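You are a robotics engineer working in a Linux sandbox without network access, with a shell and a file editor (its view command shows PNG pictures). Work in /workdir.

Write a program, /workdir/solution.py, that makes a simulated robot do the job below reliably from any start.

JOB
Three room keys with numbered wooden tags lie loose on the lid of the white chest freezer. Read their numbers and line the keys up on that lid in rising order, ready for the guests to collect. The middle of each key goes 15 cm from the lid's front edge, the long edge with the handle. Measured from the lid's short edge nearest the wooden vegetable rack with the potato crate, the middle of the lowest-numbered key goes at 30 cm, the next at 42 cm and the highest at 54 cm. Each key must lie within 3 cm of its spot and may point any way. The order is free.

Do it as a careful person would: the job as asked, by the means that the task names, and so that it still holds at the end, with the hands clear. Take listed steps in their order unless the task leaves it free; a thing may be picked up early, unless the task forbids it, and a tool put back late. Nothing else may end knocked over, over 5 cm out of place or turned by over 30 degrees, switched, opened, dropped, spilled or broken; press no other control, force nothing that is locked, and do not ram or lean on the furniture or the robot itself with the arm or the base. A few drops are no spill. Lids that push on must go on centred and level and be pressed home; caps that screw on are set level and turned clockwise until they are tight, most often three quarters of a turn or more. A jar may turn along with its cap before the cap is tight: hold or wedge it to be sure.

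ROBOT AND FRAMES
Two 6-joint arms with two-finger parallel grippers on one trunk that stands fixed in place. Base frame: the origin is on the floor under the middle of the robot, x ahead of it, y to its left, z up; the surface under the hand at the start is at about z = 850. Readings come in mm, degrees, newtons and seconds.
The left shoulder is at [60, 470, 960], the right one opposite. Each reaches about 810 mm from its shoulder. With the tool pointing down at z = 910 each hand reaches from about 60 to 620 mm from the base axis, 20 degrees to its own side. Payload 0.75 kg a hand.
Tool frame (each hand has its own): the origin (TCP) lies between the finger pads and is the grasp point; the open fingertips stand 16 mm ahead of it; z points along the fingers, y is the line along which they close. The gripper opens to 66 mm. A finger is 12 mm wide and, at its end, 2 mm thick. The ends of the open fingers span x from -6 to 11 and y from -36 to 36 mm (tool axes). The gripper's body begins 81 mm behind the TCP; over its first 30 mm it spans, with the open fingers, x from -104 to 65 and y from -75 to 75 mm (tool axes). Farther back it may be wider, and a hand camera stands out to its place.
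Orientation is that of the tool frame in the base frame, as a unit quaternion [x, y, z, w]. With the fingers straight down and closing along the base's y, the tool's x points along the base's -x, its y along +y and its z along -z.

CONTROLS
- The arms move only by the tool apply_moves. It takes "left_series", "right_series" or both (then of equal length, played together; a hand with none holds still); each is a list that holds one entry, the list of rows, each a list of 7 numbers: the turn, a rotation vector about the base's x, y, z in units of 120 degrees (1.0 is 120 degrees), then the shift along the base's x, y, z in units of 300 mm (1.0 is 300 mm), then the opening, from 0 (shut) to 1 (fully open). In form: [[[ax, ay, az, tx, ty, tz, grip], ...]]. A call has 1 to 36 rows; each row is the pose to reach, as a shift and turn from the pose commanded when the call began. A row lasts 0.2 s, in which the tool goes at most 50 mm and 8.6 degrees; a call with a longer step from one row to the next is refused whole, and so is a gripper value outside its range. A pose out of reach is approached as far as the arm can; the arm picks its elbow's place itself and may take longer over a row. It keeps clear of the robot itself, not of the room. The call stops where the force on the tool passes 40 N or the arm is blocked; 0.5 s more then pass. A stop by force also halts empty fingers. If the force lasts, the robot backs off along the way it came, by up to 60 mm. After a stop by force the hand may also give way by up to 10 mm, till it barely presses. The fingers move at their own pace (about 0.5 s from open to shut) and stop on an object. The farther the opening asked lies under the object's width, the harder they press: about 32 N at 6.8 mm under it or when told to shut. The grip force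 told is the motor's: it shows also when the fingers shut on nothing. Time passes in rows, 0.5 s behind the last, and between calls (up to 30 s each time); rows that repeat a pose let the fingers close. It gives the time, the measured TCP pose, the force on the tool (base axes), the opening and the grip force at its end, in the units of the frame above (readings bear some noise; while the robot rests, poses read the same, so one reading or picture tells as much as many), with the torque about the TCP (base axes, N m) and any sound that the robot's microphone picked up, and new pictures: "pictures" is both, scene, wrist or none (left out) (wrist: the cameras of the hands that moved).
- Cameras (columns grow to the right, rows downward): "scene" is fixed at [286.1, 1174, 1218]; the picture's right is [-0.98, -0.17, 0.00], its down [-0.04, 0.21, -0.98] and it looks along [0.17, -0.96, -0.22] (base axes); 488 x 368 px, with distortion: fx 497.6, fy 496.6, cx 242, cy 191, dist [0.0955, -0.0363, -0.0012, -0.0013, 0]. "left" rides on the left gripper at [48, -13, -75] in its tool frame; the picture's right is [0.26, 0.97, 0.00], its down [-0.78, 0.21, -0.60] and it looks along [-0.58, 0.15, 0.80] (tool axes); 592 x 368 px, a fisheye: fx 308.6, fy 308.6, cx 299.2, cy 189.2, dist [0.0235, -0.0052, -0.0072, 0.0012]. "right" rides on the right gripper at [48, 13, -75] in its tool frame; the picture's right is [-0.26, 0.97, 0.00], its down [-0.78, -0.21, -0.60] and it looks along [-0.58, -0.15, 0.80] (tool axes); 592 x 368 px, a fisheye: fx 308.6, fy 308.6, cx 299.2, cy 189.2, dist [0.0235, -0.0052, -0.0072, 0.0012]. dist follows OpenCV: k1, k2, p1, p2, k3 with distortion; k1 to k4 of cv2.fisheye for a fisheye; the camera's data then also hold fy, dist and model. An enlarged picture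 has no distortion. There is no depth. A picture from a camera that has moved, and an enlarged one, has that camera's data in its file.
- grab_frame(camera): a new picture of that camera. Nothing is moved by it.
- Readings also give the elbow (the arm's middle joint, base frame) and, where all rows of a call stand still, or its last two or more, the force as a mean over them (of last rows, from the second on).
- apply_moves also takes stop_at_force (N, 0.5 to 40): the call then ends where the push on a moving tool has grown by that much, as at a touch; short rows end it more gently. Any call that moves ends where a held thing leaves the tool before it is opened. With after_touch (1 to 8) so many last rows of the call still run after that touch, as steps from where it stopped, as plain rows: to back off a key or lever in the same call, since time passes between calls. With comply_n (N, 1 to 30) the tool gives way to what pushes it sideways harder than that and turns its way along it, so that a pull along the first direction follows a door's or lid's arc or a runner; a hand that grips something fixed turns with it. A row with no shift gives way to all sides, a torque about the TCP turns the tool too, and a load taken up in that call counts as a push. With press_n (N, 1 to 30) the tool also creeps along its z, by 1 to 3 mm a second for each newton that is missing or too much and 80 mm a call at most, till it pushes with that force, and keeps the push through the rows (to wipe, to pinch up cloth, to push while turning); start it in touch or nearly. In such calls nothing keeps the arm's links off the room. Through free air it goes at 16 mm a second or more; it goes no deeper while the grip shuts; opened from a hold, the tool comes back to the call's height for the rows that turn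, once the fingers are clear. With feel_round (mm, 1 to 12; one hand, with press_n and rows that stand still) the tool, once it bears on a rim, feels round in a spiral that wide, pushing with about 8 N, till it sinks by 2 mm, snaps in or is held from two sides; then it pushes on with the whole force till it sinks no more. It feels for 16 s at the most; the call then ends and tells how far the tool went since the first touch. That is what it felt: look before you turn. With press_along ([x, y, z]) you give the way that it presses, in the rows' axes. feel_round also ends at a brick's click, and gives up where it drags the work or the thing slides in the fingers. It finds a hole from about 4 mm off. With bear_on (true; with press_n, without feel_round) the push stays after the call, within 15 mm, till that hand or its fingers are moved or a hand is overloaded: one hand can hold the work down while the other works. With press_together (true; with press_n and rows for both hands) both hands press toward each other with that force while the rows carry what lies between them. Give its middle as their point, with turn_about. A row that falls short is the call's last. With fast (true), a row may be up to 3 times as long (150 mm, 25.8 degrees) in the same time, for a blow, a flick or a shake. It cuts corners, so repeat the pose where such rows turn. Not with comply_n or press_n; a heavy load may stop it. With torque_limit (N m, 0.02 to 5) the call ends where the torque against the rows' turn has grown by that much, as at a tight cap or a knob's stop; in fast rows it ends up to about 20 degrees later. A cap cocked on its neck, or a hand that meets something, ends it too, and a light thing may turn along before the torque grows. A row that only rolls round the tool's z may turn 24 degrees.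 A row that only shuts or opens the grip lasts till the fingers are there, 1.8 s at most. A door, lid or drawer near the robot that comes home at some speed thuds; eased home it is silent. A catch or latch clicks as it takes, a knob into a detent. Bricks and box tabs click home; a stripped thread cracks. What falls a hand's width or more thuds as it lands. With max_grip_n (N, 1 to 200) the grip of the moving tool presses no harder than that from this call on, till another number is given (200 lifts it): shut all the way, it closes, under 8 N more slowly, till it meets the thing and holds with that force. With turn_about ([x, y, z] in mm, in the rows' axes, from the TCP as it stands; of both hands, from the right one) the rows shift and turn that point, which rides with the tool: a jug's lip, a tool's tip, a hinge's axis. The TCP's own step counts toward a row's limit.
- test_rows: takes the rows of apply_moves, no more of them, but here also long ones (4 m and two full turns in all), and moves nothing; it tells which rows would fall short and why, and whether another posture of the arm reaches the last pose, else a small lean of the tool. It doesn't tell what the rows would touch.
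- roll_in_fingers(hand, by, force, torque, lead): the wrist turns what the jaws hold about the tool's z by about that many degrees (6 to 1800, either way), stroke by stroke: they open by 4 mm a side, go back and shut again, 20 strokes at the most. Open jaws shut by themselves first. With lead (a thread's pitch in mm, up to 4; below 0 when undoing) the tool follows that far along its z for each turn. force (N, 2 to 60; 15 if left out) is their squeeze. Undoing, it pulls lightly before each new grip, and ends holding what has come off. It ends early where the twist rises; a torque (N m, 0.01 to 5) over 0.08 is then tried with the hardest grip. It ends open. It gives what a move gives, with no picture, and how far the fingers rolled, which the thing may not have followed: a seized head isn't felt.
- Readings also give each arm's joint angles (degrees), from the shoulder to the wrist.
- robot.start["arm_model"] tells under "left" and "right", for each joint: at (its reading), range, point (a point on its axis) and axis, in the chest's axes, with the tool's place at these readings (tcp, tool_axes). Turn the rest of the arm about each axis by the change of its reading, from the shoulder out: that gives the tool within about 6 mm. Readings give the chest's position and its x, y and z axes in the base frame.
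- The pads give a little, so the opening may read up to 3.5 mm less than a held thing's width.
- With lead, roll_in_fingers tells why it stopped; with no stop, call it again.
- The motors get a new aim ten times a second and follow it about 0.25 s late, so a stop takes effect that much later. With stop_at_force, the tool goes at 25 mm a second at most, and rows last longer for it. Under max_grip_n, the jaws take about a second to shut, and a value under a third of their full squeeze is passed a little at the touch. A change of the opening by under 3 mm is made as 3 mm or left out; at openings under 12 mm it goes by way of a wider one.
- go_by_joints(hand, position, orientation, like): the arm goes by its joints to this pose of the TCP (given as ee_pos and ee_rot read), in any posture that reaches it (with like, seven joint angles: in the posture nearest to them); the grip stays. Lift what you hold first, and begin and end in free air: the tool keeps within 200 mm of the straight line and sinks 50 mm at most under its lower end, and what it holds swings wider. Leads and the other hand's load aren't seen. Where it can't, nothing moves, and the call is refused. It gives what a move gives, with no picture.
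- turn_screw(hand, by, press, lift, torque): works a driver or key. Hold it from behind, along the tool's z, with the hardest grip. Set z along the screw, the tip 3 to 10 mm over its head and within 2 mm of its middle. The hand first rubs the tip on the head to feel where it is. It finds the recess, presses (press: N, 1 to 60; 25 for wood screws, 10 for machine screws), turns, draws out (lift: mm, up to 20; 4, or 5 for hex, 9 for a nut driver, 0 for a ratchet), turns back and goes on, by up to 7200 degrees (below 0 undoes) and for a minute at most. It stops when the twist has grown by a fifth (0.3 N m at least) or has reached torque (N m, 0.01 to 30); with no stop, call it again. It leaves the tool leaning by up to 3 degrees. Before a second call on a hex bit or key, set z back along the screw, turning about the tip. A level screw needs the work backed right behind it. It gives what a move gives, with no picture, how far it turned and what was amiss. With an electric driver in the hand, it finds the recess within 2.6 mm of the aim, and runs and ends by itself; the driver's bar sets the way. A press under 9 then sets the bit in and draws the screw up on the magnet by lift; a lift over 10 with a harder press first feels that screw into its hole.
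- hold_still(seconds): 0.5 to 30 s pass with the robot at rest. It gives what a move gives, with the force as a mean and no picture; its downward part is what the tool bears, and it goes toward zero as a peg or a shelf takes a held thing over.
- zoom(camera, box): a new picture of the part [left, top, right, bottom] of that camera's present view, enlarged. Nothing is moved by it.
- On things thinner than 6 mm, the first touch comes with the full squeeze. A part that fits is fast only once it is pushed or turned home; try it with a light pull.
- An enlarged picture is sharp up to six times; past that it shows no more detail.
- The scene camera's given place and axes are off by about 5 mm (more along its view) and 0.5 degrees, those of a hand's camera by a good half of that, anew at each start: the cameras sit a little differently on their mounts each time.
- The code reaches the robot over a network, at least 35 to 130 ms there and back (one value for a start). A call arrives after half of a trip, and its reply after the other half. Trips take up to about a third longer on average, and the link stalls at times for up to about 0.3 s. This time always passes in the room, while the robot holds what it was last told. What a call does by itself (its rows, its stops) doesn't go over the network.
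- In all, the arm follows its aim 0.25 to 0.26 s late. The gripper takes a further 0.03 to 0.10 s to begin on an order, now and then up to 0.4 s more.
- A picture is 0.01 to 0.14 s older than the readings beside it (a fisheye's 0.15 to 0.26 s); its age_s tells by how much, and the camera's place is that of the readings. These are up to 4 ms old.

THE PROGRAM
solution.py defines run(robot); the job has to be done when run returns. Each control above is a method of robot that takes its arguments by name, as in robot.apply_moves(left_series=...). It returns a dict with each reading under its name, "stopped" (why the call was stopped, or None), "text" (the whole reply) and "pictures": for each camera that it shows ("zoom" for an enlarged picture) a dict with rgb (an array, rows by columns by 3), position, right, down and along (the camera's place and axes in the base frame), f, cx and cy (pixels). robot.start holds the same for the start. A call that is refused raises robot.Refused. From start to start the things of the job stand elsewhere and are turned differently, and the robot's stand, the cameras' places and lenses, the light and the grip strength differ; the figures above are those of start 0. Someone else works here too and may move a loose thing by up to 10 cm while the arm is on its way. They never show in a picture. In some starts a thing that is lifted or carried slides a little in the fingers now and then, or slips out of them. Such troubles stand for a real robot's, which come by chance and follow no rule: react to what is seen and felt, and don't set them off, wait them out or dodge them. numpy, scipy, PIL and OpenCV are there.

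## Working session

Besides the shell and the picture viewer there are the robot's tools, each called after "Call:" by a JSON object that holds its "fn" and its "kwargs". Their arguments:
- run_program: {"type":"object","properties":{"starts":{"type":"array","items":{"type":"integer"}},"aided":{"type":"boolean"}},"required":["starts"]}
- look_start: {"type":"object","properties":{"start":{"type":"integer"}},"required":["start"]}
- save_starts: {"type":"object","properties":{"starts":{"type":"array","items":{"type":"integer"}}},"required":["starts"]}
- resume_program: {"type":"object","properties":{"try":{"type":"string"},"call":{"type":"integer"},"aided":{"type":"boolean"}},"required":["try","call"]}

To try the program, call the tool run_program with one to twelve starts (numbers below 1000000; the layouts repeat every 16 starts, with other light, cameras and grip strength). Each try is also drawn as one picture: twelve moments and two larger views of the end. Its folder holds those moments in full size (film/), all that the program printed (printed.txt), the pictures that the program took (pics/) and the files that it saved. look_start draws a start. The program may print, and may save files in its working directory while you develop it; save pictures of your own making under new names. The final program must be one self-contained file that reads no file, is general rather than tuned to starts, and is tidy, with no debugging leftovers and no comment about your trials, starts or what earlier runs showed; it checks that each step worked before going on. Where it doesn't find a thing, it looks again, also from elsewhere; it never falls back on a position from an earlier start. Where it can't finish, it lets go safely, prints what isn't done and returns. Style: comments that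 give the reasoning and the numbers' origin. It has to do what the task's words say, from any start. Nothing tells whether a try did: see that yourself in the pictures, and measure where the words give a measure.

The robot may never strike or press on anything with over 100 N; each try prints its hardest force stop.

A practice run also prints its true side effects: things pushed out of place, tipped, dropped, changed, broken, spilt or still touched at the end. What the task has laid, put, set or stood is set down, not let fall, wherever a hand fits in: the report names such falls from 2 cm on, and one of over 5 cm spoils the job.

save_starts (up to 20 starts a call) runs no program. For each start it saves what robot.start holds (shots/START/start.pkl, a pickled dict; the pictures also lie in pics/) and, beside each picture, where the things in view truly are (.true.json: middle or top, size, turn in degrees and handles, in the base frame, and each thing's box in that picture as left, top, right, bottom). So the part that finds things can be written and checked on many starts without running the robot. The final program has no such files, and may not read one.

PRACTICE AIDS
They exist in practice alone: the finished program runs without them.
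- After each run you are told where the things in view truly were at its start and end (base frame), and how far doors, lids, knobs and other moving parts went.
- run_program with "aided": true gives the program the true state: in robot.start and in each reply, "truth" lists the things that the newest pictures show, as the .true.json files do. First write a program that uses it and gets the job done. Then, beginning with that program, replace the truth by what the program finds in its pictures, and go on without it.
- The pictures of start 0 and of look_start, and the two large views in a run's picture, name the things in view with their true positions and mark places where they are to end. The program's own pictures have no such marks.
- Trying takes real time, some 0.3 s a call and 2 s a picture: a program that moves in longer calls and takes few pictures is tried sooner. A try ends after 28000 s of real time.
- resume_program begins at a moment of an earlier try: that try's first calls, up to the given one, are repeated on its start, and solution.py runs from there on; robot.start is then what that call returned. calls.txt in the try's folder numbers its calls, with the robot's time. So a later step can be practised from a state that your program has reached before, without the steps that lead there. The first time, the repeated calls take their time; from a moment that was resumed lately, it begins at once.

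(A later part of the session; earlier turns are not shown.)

View /workdir/dev/m.png

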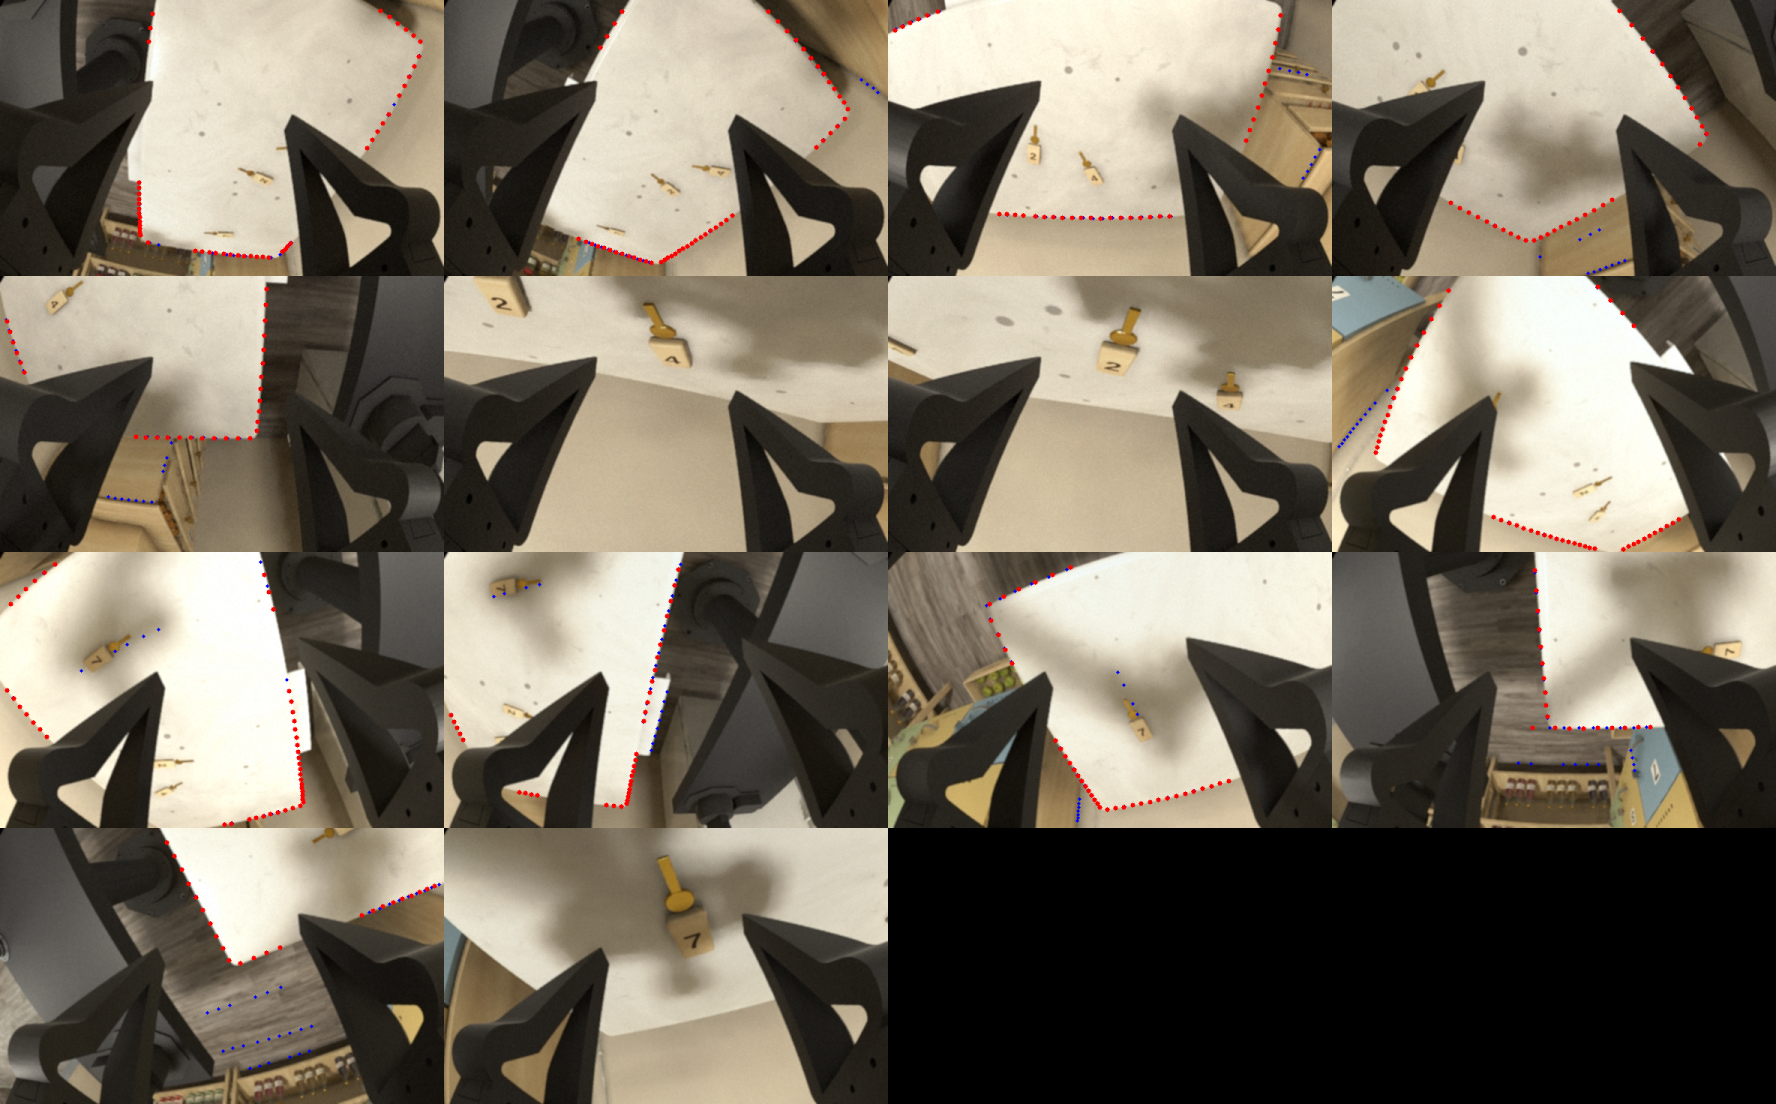

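```bash
cd /workdir/dev && ls -la . .. && cat p1_vision.py
```

```text
.:
total 15948
drwxr-xr-x 2 agent agent    4096 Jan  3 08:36 .
drwxr-xr-x 7 agent agent    4096 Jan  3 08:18 ..
-rw-r--r-- 1 agent agent    1403 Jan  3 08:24 cam.py
-rw-r--r-- 1 agent agent    3455 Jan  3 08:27 exp1.py
-rw-r--r-- 1 agent agent    1750 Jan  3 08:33 exp2.py
-rw-r--r-- 1 agent agent   15451 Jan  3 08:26 gt.pkl
-rw-r--r-- 1 agent agent     780 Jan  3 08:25 gt0.py
-rw-r--r-- 1 agent agent    5875 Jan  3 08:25 gt1.py
-rw-r--r-- 1 agent agent    1238 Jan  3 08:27 k1.py
-rw-r--r-- 1 agent agent 2407024 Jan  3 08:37 m.png
-rw-r--r-- 1 agent agent 2326542 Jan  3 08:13 m_left0.png
-rw-r--r-- 1 agent agent 2328175 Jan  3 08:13 m_left1.png
-rw-r--r-- 1 agent agent 2367504 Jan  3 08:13 m_right0.png
-rw-r--r-- 1 agent agent 2417808 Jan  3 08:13 m_right1.png
-rw-r--r-- 1 agent agent 2134136 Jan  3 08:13 m_scene0.png
-rw-r--r-- 1 agent agent 2206580 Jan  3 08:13 m_scene1.png
-rw-r--r-- 1 agent agent     568 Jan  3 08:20 mont.py
-rw-r--r-- 1 agent agent     510 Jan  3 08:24 o1.py
-rw-r--r-- 1 agent agent   17978 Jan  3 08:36 p1_vision.py
-rw-r--r-- 1 agent agent    7407 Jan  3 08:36 p2_arm.py
-rw-r--r-- 1 agent agent    4276 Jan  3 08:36 p3_cal.py
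-rw-r--r-- 1 agent agent     577 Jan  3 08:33 rec.py
-rw-r--r-- 1 agent agent    1618 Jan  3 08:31 s1.py
-rw-r--r-- 1 agent agent     368 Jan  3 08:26 spots.npy
-rw-r--r-- 1 agent agent    1123 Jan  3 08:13 survey.py
-rw-r--r-- 1 agent agent    1624 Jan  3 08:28 t1.py
-rw-r--r-- 1 agent agent    2100 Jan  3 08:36 t2.py

..:
total 56
drwxr-xr-x  7 agent agent  4096 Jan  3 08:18 .
drwxr-xr-x 22 root  root   4096 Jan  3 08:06 ..
drwxr-xr-x  2 agent agent  4096 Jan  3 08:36 dev
drwxr-xr-x  2 agent agent  4096 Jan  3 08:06 pics
drwxr-xr-x 13 agent agent  4096 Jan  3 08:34 runs
drwxr-xr-x 38 agent agent  4096 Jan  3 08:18 shots
-rw-r--r--  1 agent agent 27992 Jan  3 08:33 solution.py
drwxr-xr-x  3 agent agent  4096 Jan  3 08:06 start0
"""Line up three numbered room keys on the lid of the chest freezer.

The hands' readings are off by some degrees, so each arm is first calibrated on
the lid's outline as its own camera sees it. The keys are found by colour and
shape, read in enlarged pictures, pinched by their tags and carried low to their
spots. A last look measures each key against the lid's edges, and a key that is
off is moved again.

Units are mm and degrees, in the base frame unless a name or comment says "lid".
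"""
import copy
import itertools
from dataclasses import dataclass, replace

import cv2
import numpy as np
from PIL import Image, ImageDraw, ImageFont
from scipy import ndimage
from scipy.optimize import least_squares
from scipy.spatial.transform import Rotation

# From the job: the spots of the keys' middles, and the height of the lid.
FROM_FRONT = 150.0
FROM_RACK_END = (300.0, 420.0, 540.0)
ALLOWED_MISS = 30.0
LID_Z = 850.0

# Sizes of the things, measured in top views of the lid.
LID_SIZE = np.array([520.0, 860.0])  # front to back, end to end
LID_ROUNDING = 14.0
# A key, along its axis from its middle; the axis points from blade to tag.
KEY_END = 46.0
TAG_MIDDLE, TAG_LENGTH, TAG_WIDTH, TAG_HEIGHT = 21.0, 50.0, 26.0, 8.0
BOW_MIDDLE, BOW_RADIUS = -14.0, 8.5
BLADE_MIDDLE, BLADE_LENGTH, BLADE_WIDTH = -32.0, 28.0, 6.0

UP = np.array([0.0, 0.0, 1.0])


def heading(angle):
    """The level unit vector at this angle from the base's x."""
    return np.array([np.cos(np.radians(angle)), np.sin(np.radians(angle))])


def wrapped(angle):
    return (angle + 180.0) % 360.0 - 180.0


def at_height(xy, z):
    xy = np.asarray(xy, float)
    return np.concatenate([xy, np.full(xy.shape[:-1] + (1,), z)], axis=-1)


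def grid(first, second):
    return np.stack(np.meshgrid(first, second, indexing="ij"), axis=-1)


@dataclass(eq=False)
class Flat:
    """Something that lies level: its middle, and the turn of its own axes."""
    middle: np.ndarray
    yaw: float

    def axes(self):
        return np.array([heading(self.yaw), heading(self.yaw + 90.0)])

    def to_base(self, own):
        return self.middle + np.asarray(own, float) @ self.axes()

    def to_own(self, xy):
        return (xy - self.middle) @ self.axes().T


class Lid(Flat):
    """The lid; its x runs from the handle to the hinge, its y to the left.

    The freezer backs onto the wall, so the robot faces its handle, and seen
    from there the vegetable rack stands at its left end.
    """

    def spot(self, rank):
        return self.to_base([FROM_FRONT - LID_SIZE[0] / 2, LID_SIZE[1] / 2 - FROM_RACK_END[rank]])

    def margin(self, xy):
        """How far points lie inside the nearest edge."""
        return (LID_SIZE / 2 - np.abs(self.to_own(xy))).min(axis=-1)


@dataclass(eq=False)
class Key(Flat):
    number: int = None
    rise: float = 0.0  # how far above the lid it seems to be, judged by its size

    def spine(self):
        """Points along the key, from the blade's tip to the tag's end."""
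        return self.middle + np.outer(np.linspace(-KEY_END, KEY_END, 9), heading(self.yaw))


# ----------------------------------------------------------------- pictures

class View:
    """A hand camera's picture (fisheye, or plain if enlarged) with its pose."""

    def __init__(self, picture, tcp, tool, sensitivity):
        self.position = np.array(picture["position"], float)
        self.turn = Rotation.from_matrix(
            np.array([picture["right"], picture["down"], picture["along"]]).T)
        self.focal = np.array([picture["f"], picture.get("fy", picture["f"])])
        self.centre = np.array([picture["cx"], picture["cy"]])
        self.tcp, self.tool, self.sensitivity = tcp, tool, sensitivity  # of the hand, as read
        # A table of a ray's angle against its radius in the picture serves both ways.
        self.angles = np.linspace(0.0, 1.45, 600)
        if picture.get("model") == "fisheye":
            self.radii = self.angles * np.polyval([*picture["dist"][::-1], 1.0], self.angles ** 2)
        else:
            self.radii = np.tan(self.angles)
        # In logarithms, shade and colour cast only add an offset. The 8 calms
        # the grain in dark parts.
        rgb = picture["rgb"].astype(np.float32) + 8.0
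        self.light = np.log(rgb.mean(axis=2))
        self.yellow = np.log(rgb[..., :2].mean(axis=2) / rgb[..., 2])
        self.clear = (~self._fingers()).astype(np.float32)

    def _fingers(self):
        """Pixels hidden by the open fingers: the dark ones near their outline."""
        tip = np.array([[x, y, 20.0] for x in (-12, 14) for y in (28, 42)])
        root = np.array([[x, y, -50.0] for x in (-36, 30) for y in (28, 90)])
        finger = np.concatenate([tip + t * (root - tip) for t in np.linspace(0, 1, 8)])
        near = np.zeros(self.light.shape, np.uint8)
        for side in (1, -1):
            outline = self.pixels(self.tcp + self.tool.apply(finger * [1, side, 1]))
            cv2.fillConvexPoly(near, cv2.convexHull(outline.astype(np.int32)), 1)
        dark = cv2.blur(self.light, (3, 3)) < np.percentile(self.light, 85) - 0.9
        grey = cv2.blur(self.yellow, (5, 5)) < np.median(self.yellow) + 0.2
        return ndimage.binary_dilation(
            ndimage.binary_opening((near > 0) & dark & grey, iterations=2), iterations=5)

    def corrected(self, errors):
        """This view from where the camera truly was, given its arm's errors."""
        turn, shift = np.split(self.sensitivity @ errors[:6], 2)
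        mount_turn, mount_shift = self.tool.apply(errors[6:].reshape(2, 3))
        view = copy.copy(self)
        view.turn = Rotation.from_rotvec(turn + mount_turn, degrees=True) * self.turn
        view.position = (self.tcp + shift + mount_shift
                         + Rotation.from_rotvec(turn, degrees=True).apply(self.position - self.tcp))
        return view

    def pixels(self, points):
        local = (points - self.position) @ self.turn.as_matrix()
        aside = np.linalg.norm(local[..., :2], axis=-1) + 1e-9
        radius = np.interp(np.arctan2(aside, local[..., 2]), self.angles, self.radii)
        return local[..., :2] * (radius / aside)[..., None] * self.focal + self.centre

    def rays(self, pixels):
        flat = (pixels - self.centre) / self.focal
        radius = np.linalg.norm(flat, axis=-1, keepdims=True) + 1e-9
        angle = np.interp(radius, self.radii, self.angles)
        local = np.concatenate([flat / radius * np.sin(angle), np.cos(angle)], axis=-1)
        return local @ self.turn.as_matrix().T

    def on_plane(self, rays, z):
        """Where rays meet the level plane at z; those that don't fall land far off."""
        fall = np.minimum(rays[..., 2:], -1e-3)
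        return self.position[:2] + rays[..., :2] * (z - self.position[2]) / fall

    def top_view(self, image, xy, z=LID_Z):
        """An image of this view, sampled at a grid of level points."""
        return cv2.remap(image, self.pixels(at_height(xy, z)).astype(np.float32), None, cv2.INTER_LINEAR)

    def in_sight(self, xy, z=LID_Z):
        return self.top_view(self.clear, xy, z) > 0.99


# ------------------------------------------------------------------ the lid

@dataclass
class Edge:
    """Pixels on a straight line that may be one side of the lid."""
    outward: np.ndarray  # that side's normal in the lid's axes
    pixels: np.ndarray


def smooth_white(view):
    """The large, even, bright patches of a picture; soft shadows belong to them."""
    steep = ndimage.gaussian_gradient_magnitude(view.light, 1.5) > 0.03
    patches, count = ndimage.label(ndimage.binary_opening(~steep, iterations=2))
    labels = np.arange(1, count + 1)
    bright = view.light > np.percentile(view.light, 85) - 0.3
    return np.isin(patches, labels[ndimage.sum_labels(bright, patches, labels) > 800])


def edge_candidates(view, lid, outward, white):
    """The four longest lines near one side of the lid where white ends, going outward.

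    A wrong camera pose moves and slants a line in a top view but leaves it
    straight, so the points of steepest drop vote for a slant and an offset.
    """
    cell = 3.0
    along = np.array([-outward[1], outward[0]])
    depths = abs(LID_SIZE @ outward) / 2 + np.arange(-240.0, 400.0, cell)
    reach = abs(LID_SIZE @ along) / 2 + 150.0
    stations = np.arange(-reach, reach, cell)
    points = lid.to_base(grid(depths, stations) @ [outward, along])
    # The floor is darker than the lid; wall and wood are yellower.
    whiteness = ndimage.gaussian_filter(view.top_view(view.light - 2 * view.yellow, points), 1.0)
    drop = np.roll(whiteness, 2, axis=0) - np.roll(whiteness, -2, axis=0)
    crest = ((drop > 0.06) & (drop == ndimage.maximum_filter1d(drop, 5, axis=0))
             & (drop - ndimage.uniform_filter1d(drop, 13, axis=0) > 0.025)  # sharper than a shadow
             & (np.roll(view.top_view(white, points), 9, axis=0) > 0.5)
             & ndimage.binary_erosion(view.in_sight(points), iterations=4))
    runs, _ = ndimage.label(crest, np.ones((3, 3)))
    rows, columns = np.nonzero(crest & (np.bincount(runs.ravel())[runs] * cell > 25.0))
    depth, station = depths[rows], stations[columns]
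    slants = np.arange(-0.4, 0.4, 0.005)
    bins = np.arange(depths[0] - reach, depths[-1] + reach, cell)
    edges = []
    while len(edges) < 4:
        votes = np.array([np.histogram(depth - slant * station, bins)[0] for slant in slants])
        votes = votes[:, :-1] + votes[:, 1:]
        if votes.max() * cell < 80.0:
            break
        best, offset = np.unravel_index(votes.argmax(), votes.shape)
        gap = np.abs(depth - slants[best] * station - bins[offset + 1])
        line = np.polyfit(station[gap < 1.5 * cell], depth[gap < 1.5 * cell], 1)
        marks = np.sort(station[gap < 1.5 * cell])[3::8]
        marks = lid.to_base(np.c_[np.polyval(line, marks), marks] @ [outward, along])
        edges.append(Edge(outward, view.pixels(at_height(marks, LID_Z))))
        depth, station = depth[gap > 2 * cell], station[gap > 2 * cell]
    return edges


def find_edges(view, lid):
    """The candidates for each of the four sides of a lid that lies about here."""
    white = smooth_white(view).astype(np.float32)
    return [edge_candidates(view, lid, np.array(outward, float), white)
            for outward in ((-1, 0), (1, 0), (0, -1), (0, 1))]


def edge_misfit(view, lid, edge):
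    """By how many pixels an edge's rays miss grazing the lid's rounded rim."""
    rays = view.rays(edge.pixels)
    out, fall = rays[:, :2] @ (edge.outward @ lid.axes()), rays[:, 2]
    to_edge = abs(LID_SIZE @ edge.outward) / 2 - lid.to_own(view.position[:2]) @ edge.outward
    to_rim = np.array([to_edge, LID_Z - view.position[2]]) - LID_ROUNDING
    passes = (to_rim[0] * fall - to_rim[1] * out) / np.hypot(out, fall)
    distance = np.linalg.norm(to_rim) / np.hypot(out, fall)
    return (passes - LID_ROUNDING) / distance * view.focal[0]


# ----------------------------------------------------------------- the keys

def box_distance(own, middle, length, width, rounding=0.0):
    """Signed distance of points from a rounded box on a key's axis."""
    over = np.abs(own - [middle, 0.0]) - [length / 2 - rounding, width / 2 - rounding]
    return (np.linalg.norm(np.maximum(over, 0.0), axis=-1)
            + np.minimum(over.max(axis=-1), 0.0) - rounding)


def key_cover(view, rays, key, blur):
    """How much of each ray's pixel the brass and the tag of this key would cover."""
    def cut(height):
        return key.to_own(view.on_plane(rays, LID_Z + key.rise + height))

    tag = np.min([box_distance(cut(height), TAG_MIDDLE, TAG_LENGTH, TAG_WIDTH, 2.0)
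                  for height in (1.0, TAG_HEIGHT - 1.0)], axis=0)
    brass = np.min([np.minimum(np.linalg.norm(own - [BOW_MIDDLE, 0.0], axis=-1) - BOW_RADIUS,
                               box_distance(own, BLADE_MIDDLE, BLADE_LENGTH, BLADE_WIDTH))
                    for own in (cut(3.0), cut(5.0))], axis=0)
    brass, tag = (0.5 - 0.5 * np.tanh(distance / blur) for distance in (brass, tag))
    return brass, tag * (1.0 - brass)


def fit_key(view, bow):
    """The key whose bow lies about here, or None if no whole key shows there."""
    span = np.linspace(-72.0, 72.0, 97)
    pixels = view.pixels(at_height(bow + grid(span, span), LID_Z + TAG_HEIGHT / 2))
    pixels = np.unique(np.round(pixels).astype(int).reshape(-1, 2), axis=0)
    pixels = pixels[np.all((pixels >= 0) & (pixels < view.light.shape[::-1]), axis=1)]
    pixels = pixels[view.clear[pixels[:, 1], pixels[:, 0]] > 0]
    yellow = view.yellow[pixels[:, 1], pixels[:, 0]]
    # Brass reads 1.0 and wood 0.3 above the lid; the cap lets both weigh alike.
    yellow = np.clip(yellow - np.median(yellow), -0.1, 0.6)
    rays = view.rays(pixels)
    blur = 1.5 * np.linalg.norm(at_height(bow, LID_Z) - view.position) / view.focal[0]

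    def shades(key, chosen):
        cover = np.c_[(*key_cover(view, rays[chosen], key, blur), np.ones(len(rays[chosen])))]
        shade = np.linalg.lstsq(cover, yellow[chosen], rcond=None)[0]
        return shade, cover @ shade - yellow[chosen]

    first = min((Key(bow - BOW_MIDDLE * heading(yaw), yaw) for yaw in range(-180, 180, 10)),
                key=lambda key: np.sum(shades(key, slice(None, None, 3))[1] ** 2))
    own = first.to_own(view.on_plane(rays, LID_Z + TAG_HEIGHT / 2))
    near = box_distance(own, 0.0, 2 * KEY_END, TAG_WIDTH) < 14.0
    if near.sum() < 100:
        return None

    def varied(change):
        return Key(first.middle + change[:2], wrapped(first.yaw + change[2]), rise=change[3])

    fit = least_squares(lambda change: np.r_[shades(varied(change), near)[1], 0.04 * change[3]],
                        np.zeros(4), max_nfev=30)
    key = varied(fit.x)
    (brass, tag, _), rest = shades(key, near)
    explained = 1.0 - rest.var() / yellow[near].var()
    outline = key.to_base(grid(np.linspace(-KEY_END, KEY_END, 20), np.linspace(-10, 10, 5)))
    in_sight = view.in_sight(outline, LID_Z + key.rise + TAG_HEIGHT / 2).mean()
    key.info = (round(explained, 2), round(brass, 2), round(tag, 2), round(in_sight, 2))  # DEV
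    if explained > 0.6 and brass > tag > 0.06 and in_sight > 0.8:
        return key
    return None


def find_keys(view, lid):
    """All keys that lie whole in this view; a round patch of brass marks each."""
    cell = 2.0
    points = lid.to_base(grid(*(np.arange(-half, half, cell) for half in LID_SIZE / 2 - 15.0)))
    yellow = view.top_view(view.yellow, points, LID_Z + TAG_HEIGHT / 2)
    seen = view.in_sight(points, LID_Z + TAG_HEIGHT / 2)
    # Under 15 degrees of sight, a top view smears too much to show a shape.
    aside = np.linalg.norm(points - view.position[:2], axis=-1)
    seen &= view.position[2] - LID_Z > aside * np.tan(np.radians(15.0))
    if not seen.any():
        return []
    brass = ndimage.gaussian_filter(np.where(seen, yellow - np.median(yellow[seen]), 0.0), 4.5 / cell)
    peaks = (brass > 0.3) & (brass == ndimage.maximum_filter(brass, 11))
    keys = []
    for bow in points[peaks][np.argsort(-brass[peaks])][:12]:
        if all(np.linalg.norm(key.spine() - bow, axis=1).min() > 15.0 for key in keys):
            key = fit_key(view, bow)
            if key and all(np.linalg.norm(key.middle - other.middle) > 15.0 for other in keys):
                keys.append(key)
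    return keys


def glyph(ink):
    """A figure's ink, scaled to a set height and softened, as a unit vector."""
    rows, columns = np.nonzero(ink)
    ink = ink[rows.min():rows.max() + 1, columns.min():columns.max() + 1].astype(np.float32)
    # Widths differ between typefaces, so they are evened out, except for a narrow 1.
    width = 20 if ink.shape[1] > 0.52 * ink.shape[0] else 12
    ink = cv2.resize(ink, (width, 28), interpolation=cv2.INTER_AREA)
    soft = ndimage.gaussian_filter(np.pad(ink, ((2, 2), (12 - width // 2,) * 2)), 1.2).ravel()
    soft -= soft.mean()
    return soft / np.linalg.norm(soft)


def digit_glyphs():
    """Samples of the ten digits in the typefaces built into PIL and OpenCV."""
    samples = []
    for digit, bold in itertools.product(range(10), range(3)):
        sheet = Image.new("L", (100, 100))
        ImageDraw.Draw(sheet).text((20, 10), str(digit), fill=255, stroke_width=bold + 1,
                                   font=ImageFont.load_default(64))
        drawn = cv2.putText(np.zeros((100, 100), np.uint8), str(digit), (20, 75),
                            cv2.FONT_HERSHEY_SIMPLEX, 2.2, 255, 5 + 2 * bold)
        samples += [glyph(np.array(sheet) > 127), glyph(drawn > 127)]
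    return np.array(samples).reshape(10, -1, len(samples[0]))


def read_number(view, key):
    """The number on this key's tag, or None unless every figure is plain.

    It stands upright when the blade points up, as it does in this top view.
    """
    cell = 0.2
    face = grid(TAG_MIDDLE + np.arange(-21.0, 21.0, cell), np.arange(-11.5, 11.5, cell))
    light = view.top_view(view.light, key.to_base(face), LID_Z + key.rise + TAG_HEIGHT)
    light = np.exp(ndimage.gaussian_filter(light, 1.0))
    wood, darkest = np.median(light), np.percentile(light, 2)
    if darkest > 0.75 * wood:
        return None
    blots, _ = ndimage.label(light < (wood + darkest) / 2)
    samples = digit_glyphs()
    figures = []
    for label, (rows, columns) in enumerate(ndimage.find_objects(blots), 1):
        inside = (min(rows.start, columns.start) > 0
                  and rows.stop < light.shape[0] and columns.stop < light.shape[1])
        if inside and (rows.stop - rows.start) * cell > 7.0:
            likeness = (samples @ glyph(blots == label)).max(axis=1)
            second, best = np.sort(likeness)[-2:]
            print("   digit", likeness.argmax(), round(best, 2), round(second, 2))  # DEV
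            if best < 0.7 or best - second < 0.04:
                return None
            figures.append((columns.start, str(likeness.argmax())))
    return int("".join(digit for _, digit in sorted(figures))) if figures else None
```

```bash
cd /workdir/dev && cat p2_arm.py p3_cal.py
```

```text
# ----------------------------------------------------------------- the arms
# A pose is [x, y, z, yaw, tilt] of the TCP. At tilt 0 the fingers point down;
# with tilt they lean out toward the heading yaw. They always close level.

FULL_GAP = 66.0


class Setback(Exception):
    """A step didn't work out; the job goes on after a new look."""


def tool_turn(pose):
    return Rotation.from_euler("ZY", [pose[3], 180.0 - pose[4]], degrees=True)


def raised(pose, by):
    return np.add(pose, [0.0, 0.0, by, 0.0, 0.0])


class Arm:
    """One arm: its reach, its calibration, its moves and its camera."""

    # Gravity and friction leave the shoulder and the elbow this far below their
    # command, in degrees, while lifting and while lowering (from the readings).
    LAG_LIFTING = np.array([1.6, 1.2])
    LAG_LOWERING = np.array([-0.7, 0.0])

    def __init__(self, robot, side):
        self.robot, self.side = robot, side
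        model = robot.start["arm_model"][side]
        joints = np.array([model["point"][i] for i in (1, 3, 5)] + [model["tcp"]])
        self.shoulder = robot.start["chest position"] + joints[0] @ robot.start["chest axes"]
        self.links = np.linalg.norm(np.diff(joints, axis=0), axis=1)
        self.errors = np.zeros(12)  # of its six joints and its camera's mount; see Calibration
        self.opening = FULL_GAP
        self._read(robot.start)
        self._restart_from_readings()

    def _read(self, reply):
        self.tcp = np.array(reply[self.side + "_ee_pos"], float)
        self.tool = Rotation.from_quat(reply[self.side + "_ee_rot"])
        self.gap = reply[self.side + "_finger_gap"]

    def _restart_from_readings(self):
        """Rows count from the commanded pose, which a stop sets to the measured one."""
        self.sent = (self.tcp, self.tool)
        self.lag = np.zeros(2)
        self.aim = self.pose()

    def posture(self, tcp, tool):
        """The six joints' angles, axes and pivots for this tool pose, elbow up.

        The angles are: bearing, upper arm from upright, elbow's bend, forearm's
        roll, wrist's bend, and the hand's roll.
        """
        upper, fore, hand = self.links
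        fingers = tool.apply(UP)
        wrist = tcp - hand * fingers
        span = wrist - self.shoulder
        bearing = np.arctan2(span[1], span[0])
        bend = np.arccos(np.clip((span @ span - upper ** 2 - fore ** 2) / (2 * upper * fore), -1, 1))
        lean = (np.arctan2(np.hypot(*span[:2]), span[2])
                - np.arctan2(fore * np.sin(bend), upper + fore * np.cos(bend)))
        forearm = Rotation.from_euler("ZY", [bearing, lean + bend])
        wrist_angles = (forearm.inv() * tool).as_euler("ZYZ")
        _, hinge, ahead = forearm.as_matrix().T
        wrist_hinge = forearm.apply([-np.sin(wrist_angles[0]), np.cos(wrist_angles[0]), 0.0])
        return (np.degrees([bearing, lean, bend, *wrist_angles]),
                np.array([UP, hinge, hinge, ahead, wrist_hinge, fingers]),
                np.array([self.shoulder, self.shoulder, wrist - fore * ahead, wrist, wrist, wrist]))

    def strain(self, pose):
        """How awkward a pose is: 0 if easy, infinite if it isn't to be used.

        The limits keep a margin to the joints' ends and to a straight wrist or
        elbow. Near a straight elbow, mere friction reads as over 40 N at the tool.
        """
        _, lean, bend, roll, wrist, hand = self.posture(np.array(pose[:3]), tool_turn(pose))[0]
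        if lean > 77 or bend < 26 or abs(roll) > 115 or not 18 < wrist < 120 or abs(hand) > 160:
            return np.inf
        return (max(0.0, 50.0 - bend) / 8.0) ** 2 + max(0.0, 35.0 - wrist) / 8.0

    def sensitivity(self, tcp, tool):
        """The hand's turn (degrees) and the TCP's shift for a degree of each joint."""
        _, axes, pivots = self.posture(tcp, tool)
        return np.vstack([axes.T, np.radians(np.cross(axes, tcp - pivots)).T])

    def pose(self):
        """Where the hand truly is, by the readings and the calibration."""
        turn, shift = np.split(self.sensitivity(self.tcp, self.tool) @ self.errors[:6], 2)
        _, closing, fingers = (Rotation.from_rotvec(turn, degrees=True) * self.tool).as_matrix().T
        yaw = self.unwound(self.tcp[:2], np.degrees(np.arctan2(-closing[0], closing[1])))
        tilt = np.degrees(np.arctan2(fingers[:2] @ heading(yaw), -fingers[2]))
        return np.r_[self.tcp + shift, yaw, tilt]

    def bearing(self, xy):
        return np.degrees(np.arctan2(xy[1] - self.shoulder[1], xy[0] - self.shoulder[0]))

    def unwound(self, xy, yaw):
        """This yaw within half a turn of the arm's bearing, as the wrist's range needs."""
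        return self.bearing(xy) + wrapped(yaw - self.bearing(xy))

    def _commands(self, path):
        """What to command so that the hand truly follows these poses."""
        before = self.posture(self.aim[:3], tool_turn(self.aim))[0]
        for pose in path:
            tcp, tool = pose[:3], tool_turn(pose)
            angles = self.posture(tcp, tool)[0]
            # When a joint turns back, its lag changes sides within half a degree.
            self.lag = np.clip(self.lag - 5.0 * (angles - before)[1:3],
                               self.LAG_LOWERING, self.LAG_LIFTING)
            before = angles
            errors = self.errors[:6] + np.r_[0.0, self.lag, 0.0, 0.0, 0.0]
            turn, shift = np.split(self.sensitivity(tcp, tool) @ errors, 2)
            yield tcp - shift, Rotation.from_rotvec(-turn, degrees=True) * tool

    def move(self, *poses, step=30.0, opening=None, rest=1):
        """Go through the poses in straight lines, step mm a row, then rest some rows."""
        if opening is not None:
            self.opening = opening
        path = [self.aim]
        for pose in poses:
            way = pose - path[-1]
            count = max(np.linalg.norm(way[:3]) / step, np.linalg.norm(way[3:]) / 5.0, 1.0)
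            path += list(np.linspace(path[-1], pose, int(np.ceil(count)) + 1)[1:])
        commands = list(self._commands(path[1:] + path[-1:] * rest))
        self.aim = path[-1]
        for first in range(0, len(commands), 36):
            batch = commands[first:first + 36]
            rows = [np.r_[(tool * self.sent[1].inv()).as_rotvec(degrees=True) / 120.0,
                          (tcp - self.sent[0]) / 300.0, self.opening / FULL_GAP].tolist()
                    for tcp, tool in batch]
            reply = self.robot.apply_moves(**{self.side + "_series": [rows]})
            self._read(reply)
            self.sent = batch[-1]
            print("  ", self.side[0], reply["time"], self.aim.round(0), "err", (self.pose() - self.aim).round(1), "lag", self.lag.round(1), "F", reply[self.side + "_force"], "gap", self.gap, reply["stopped"] or "", [l for l in reply["text"].split("\n") if "reach" in l or "sound" in l or "short" in l] or "")  # DEV
            if reply["stopped"] or "out of reach" in reply["text"]:
                self._restart_from_readings()
                raise Setback(reply["stopped"] or f"the {self.side} arm fell short")

    def look(self):
        return self._view(self.robot.grab_frame(camera=self.side), self.side)

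    def zoom(self, box):
        return self._view(self.robot.zoom(camera=self.side, box=box), "zoom")

    def _view(self, reply, name):
        return View(reply["pictures"][name], self.tcp, self.tool, self.sensitivity(self.tcp, self.tool))


# -------------------------------------------------------------- calibration

class Calibration:
    """The lid's place and the arms' errors that best explain the edges seen.

    The unknowns are the lid's x, y and yaw and, for each arm, the offsets of its
    six joints and its camera's turn and shift on the mount.
    """

    # The robot stands about square before the lid. The wrist's small joints
    # carry most of the 2 to 6 degrees of error; the mount's figures are given.
    LID_DOUBT = [150.0, 150.0, 2.0]
    ARM_DOUBT = [1.5] * 3 + [3.5] * 3 + [0.3] * 3 + [2.0] * 3
    TCP_DOUBT = 4.0  # the fingertips are only some millimetres from their reading

    def __init__(self, arms, guess):
        self.arms, self.guess = arms, guess
        self.doubt = np.array(self.LID_DOUBT + self.ARM_DOUBT * len(arms))
        self.values = np.zeros(len(self.doubt))
        self.evidence = []  # (view, its edges of the lid)

    def lid(self, values):
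        return Lid(self.guess + values[:2], values[2])

    def errors(self, values, arm):
        return values[3:].reshape(len(self.arms), -1)[self.arms.index(arm)]

    def _fit(self, evidence, values):
        def residuals(scaled):
            values = scaled * self.doubt
            lid, parts = self.lid(values), [scaled]
            for arm, view, edges in evidence:
                errors = self.errors(values, arm)
                true = view.corrected(errors)
                parts += [edge_misfit(true, lid, edge) / 1.5 for edge in edges]
                views = sum(arm is other for other, _, _ in evidence)
                parts.append(view.sensitivity[3:] @ errors[:6] / self.TCP_DOUBT / np.sqrt(views))
            return np.concatenate(parts)

        return least_squares(residuals, values / self.doubt, max_nfev=12).x * self.doubt

    def _match(self, arm, sightings, values, gate):
        """Of each side in each view, the candidate within gate pixels of its due place."""
        evidence, lid = [], self.lid(values)
        for view, sides in sightings:
            true = view.corrected(self.errors(values, arm))
            edges = []
            for side in sides:
                close = [edge for edge in side if np.abs(edge_misfit(true, lid, edge)).max() < gate]
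                edges += close[:1]
            evidence.append((arm, view, edges))
        return evidence

    def add(self, arm, views):
        """Calibrate an arm on its views of the lid; tell whether they sufficed.

        The handle, shadows and the furniture give lines too. So sets of lines in
        one view each propose a solution, and the one that most lines in all the
        views agree with is refined.
        """
        def length(evidence):
            return sum(np.sqrt(len(edge.pixels)) for _, _, edges in evidence for edge in edges)

        sightings = [(view, find_edges(view, self.lid(self.values))) for view in views]
        seeds = [[(arm, view, [edge for edge in choice if edge])] for view, sides in sightings
                 for choice in itertools.product(*(side[:2] + [None] for side in sides))
                 if sum(edge is not None for edge in choice) == 3]
        proposals = [self._fit(seed + self.evidence, self.values)
                     for seed in sorted(seeds, key=length, reverse=True)[:10]]
        proposals.sort(key=lambda values: -length(self._match(arm, sightings, values, 12.0)))
        for values in proposals[:3]:
            for gate in (15.0, 8.0, 4.0):
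                evidence = self._match(arm, sightings, values, gate)
                values = self._fit(evidence + self.evidence, values)
            found = [tuple(edge.outward) for _, _, edges in evidence for edge in edges]
            print("  cal", arm.side, [len(e) for _, _, e in evidence], np.abs(values / self.doubt).max().round(1), self.lid(values), self.errors(values, arm).round(1))  # DEV
            # Seven lines fix twice as many figures as are truly unknown.
            if len(found) >= 7 and len(set(found)) >= 3 and np.abs(values / self.doubt)[3:].max() < 4:
                self.values = values
                self.evidence += evidence
                for each in self.arms:
                    each.errors = self.errors(values, each)
                return True
        return False
```

```bash
cd /workdir/dev && cat exp2.py rec.py t2.py mont.py; ls ../runs; cat ../shots/0/pics/000_scene.true.json | head -120
```

```text
def run(robot):
    L,R=Arm(robot,'left'),Arm(robot,'right')
    keys={t['name'].split()[-1]:t for t in robot.start['truth'] if t['name'].startswith('key')}
    def go(A,*p,look=True,**kw):
        if not np.isfinite(A.strain(p[-1])): print('skip',p);return False
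        for i in range(3):
            try: A.move(*[np.array(q,float) for q in p],rest=2,**kw);break
            except Setback as e: pass
        if look: A.look()
        return True
    def hover(A,t):
        k=Key(np.array(t['centre'][:2]),t['yaw']-90)
        def gp(m,tilt): return np.r_[k.to_base([19,0])-9*np.sin(np.radians(tilt))*heading(k.yaw+m),867,k.yaw+m,tilt]
        c,m,tilt=min((A.strain(gp(m,tilt))+tilt/10+abs(m)/6,m,tilt) for m in(-20,-10,0,10,20) for tilt in range(10,51,5))
        p=gp(m,tilt);h=raised(p,40);h[:2]-=heading(p[3])*(10+tilt*1.1)
        print('key',t['name'],c,m,tilt)
        go(A,raised(h,60),look=False);go(A,h,step=15)
        go(A,raised(p,15),step=10,look=False)
        go(A,raised(h,60),look=False)
    go(L,[380,400,1130,0,0],look=False)
    go(R,[300,-300,1090,10,0],look=False)
    for p in ([440,-200,1070,60,0],[440,-200,1070,90,0],[400,-200,1110,120,0],[420,-150,1060,0,0],[400,-100,1040,-75,0],[440,-200,1120,-100,-10]): go(R,p)
    go(R,[420,-150,1060,0,0],look=False)
    hover(R,keys['seven'])
    go(R,[280,-300,1090,10,0],look=False)
    for p in ([480,400,1150,-90,0],[440,400,1150,-70,0],[430,250,1100,-15,0],[440,200,1070,30,0],[420,250,1120,75,0]): go(L,p)
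    go(L,[440,250,1060,0,0],look=False)
    hover(L,keys['four']);hover(L,keys['two'])
    for p in ([600,250,900,0,35],[550,250,900,0,35],[470,250,900,0,35],[470,100,900,0,35],[470,300,900,0,35],[600,200,900,0,35],[520,50,900,-20,35]): go(L,p,look=False,step=15)


_run = run
def run(robot):
    import pickle, time
    np.set_printoptions(suppress=True, linewidth=200, legacy='1.25')
    log = [("start", {}, robot.start)]
    class Rec:
        def __getattr__(self, name):
            a = getattr(robot, name)
            if name in ("start", "Refused"): return a
            def call(**kw):
                o = a(**kw); log.append((name, kw, o)); return o
            return call
    t = time.process_time()
    try: _run(Rec())
    finally:
        pickle.dump(log, open("log.pkl", "wb")); print("cpu", round(time.process_time() - t))
exec(open('p1_vision.py').read()+open('p2_arm.py').read()+open('p3_cal.py').read())
import pickle,time,io,contextlib,sys,types
from mont import montage
np.set_printoptions(suppress=True,linewidth=200,legacy='1.25',precision=1)
for st in (10,3,15,4,7,0):
    log=pickle.load(open(f'/workdir/runs/006_start{st}/log.pkl','rb'))
    rb=types.SimpleNamespace(start=log[0][2]);arms=[Arm(rb,'left'),Arm(rb,'right')]
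    V={a.side:[] for a in arms}
    for n,kw,o in log:
        for a in arms:
            if a.side+'_ee_pos' in o:a._read(o)
            if n=='grab_frame' and kw['camera']==a.side:
                v=a._view(o,a.side);v.o=o;V[a.side].append(v)
    print('==',st,[t['centre'] for t in log[0][2]['truth'] if 'lid' in t['name']])
    cal=Calibration(arms,np.array([560.,100]));t=time.time()
    print(cal.add(arms[0],V['left'][:5]),cal.add(arms[1],V['right'][:6]),round(time.time()-t,1))
    lid=cal.lid(cal.values);ims=[]
    for a in arms:
        for v in V[a.side]:
            w=v.corrected(a.errors);out=[]
            im=v.o['pictures'][a.side]['rgb'][...,::-1].copy()
            if v.tcp[2]>1000:
              for side in find_edges(v,lid):
                for e in side:
                    for p in e.pixels: cv2.circle(im,(int(p[0]),int(p[1])),2,(255,0,0),-1)
            for _,vv,E in cal.evidence:
                if vv is v:
                    for e in E:
                        for p in e.pixels: cv2.circle(im,(int(p[0]),int(p[1])),3,(0,0,255),-1)
                    out.append(' '.join('FBRL'[[(-1,0),(1,0),(0,-1),(0,1)].index(tuple(e.outward))]+'%.1f'%edge_misfit(w,lid,e).mean() for e in E))
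            for k in find_keys(w,lid):
                T=min((t for t in v.o['truth'] if t['name'].startswith('key')),key=lambda t:np.hypot(*(k.middle-t['centre'][:2])))
                out.append(f"{T['name'][12:]} {(k.middle-T['centre'][:2]).round(0)} {k.yaw-T['yaw']+90:.0f} r{k.rise:.0f} {k.info[0]:.2f}")
            if st in(10,15) or v.tcp[2]<1000: print(a.side[0],v.tcp.round(0),' | '.join(out))
            ims.append(im)
    if st==15: montage(ims,'m.png',4,444,276)
import sys,cv2,numpy as np
def montage(ims,out,cols=3,w=592,h=368):
    L=[]
    for im in ims:
        s=min(w/im.shape[1],h/im.shape[0]); im=cv2.resize(im,None,fx=s,fy=s,interpolation=cv2.INTER_AREA)
        if im.ndim==2: im=np.dstack([im]*3)
        p=np.zeros((h,w,3),np.uint8);p[:im.shape[0],:im.shape[1]]=im[:h,:w];L.append(p)
    while len(L)%cols:L.append(np.zeros((h,w,3),np.uint8))
    cv2.imwrite(out,np.vstack([np.hstack(L[i:i+cols]) for i in range(0,len(L),cols)]))
if __name__=='__main__':
    montage([cv2.imread(f) for f in sys.argv[2:]],sys.argv[1])
002_start1
004_start0
005_start0
005_start16
005_start32
006_start0
006_start10
006_start15
006_start3
006_start4
006_start7
{"time_s": 0.0, "things": [{"name": "key of room two", "centre": [577.0, 111.0, 854.0], "size": [26.0, 92.0, 8.0], "yaw": 75.0, "tilt": 0, "foot_top_z": [850.0, 858.0], "box": [185, 240, 222, 249]}, {"name": "berry freezer lid", "centre": [578.0, 150.0, 822.0], "handles": [[286.0, 150.0, 815.0]], "moves": "turns", "axis": [0.0, 1.0, 0.0], "pivot": [846.0, 150.0, 797.0], "now": -0.0, "shut_open": [0.0, 80.0], "box": [-13, 204, 334, 385]}, {"name": "key of room four", "centre": [658.0, 282.0, 854.0], "size": [26.0, 92.0, 8.0], "yaw": 110.0, "tilt": 0, "foot_top_z": [850.0, 858.0], "box": [119, 266, 167, 274]}, {"name": "key of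 room seven", "centre": [567.0, -145.0, 854.0], "size": [26.0, 92.0, 8.0], "yaw": 100.0, "tilt": 0, "foot_top_z": [850.0, 858.0], "box": [214, 214, 248, 219]}]}
```

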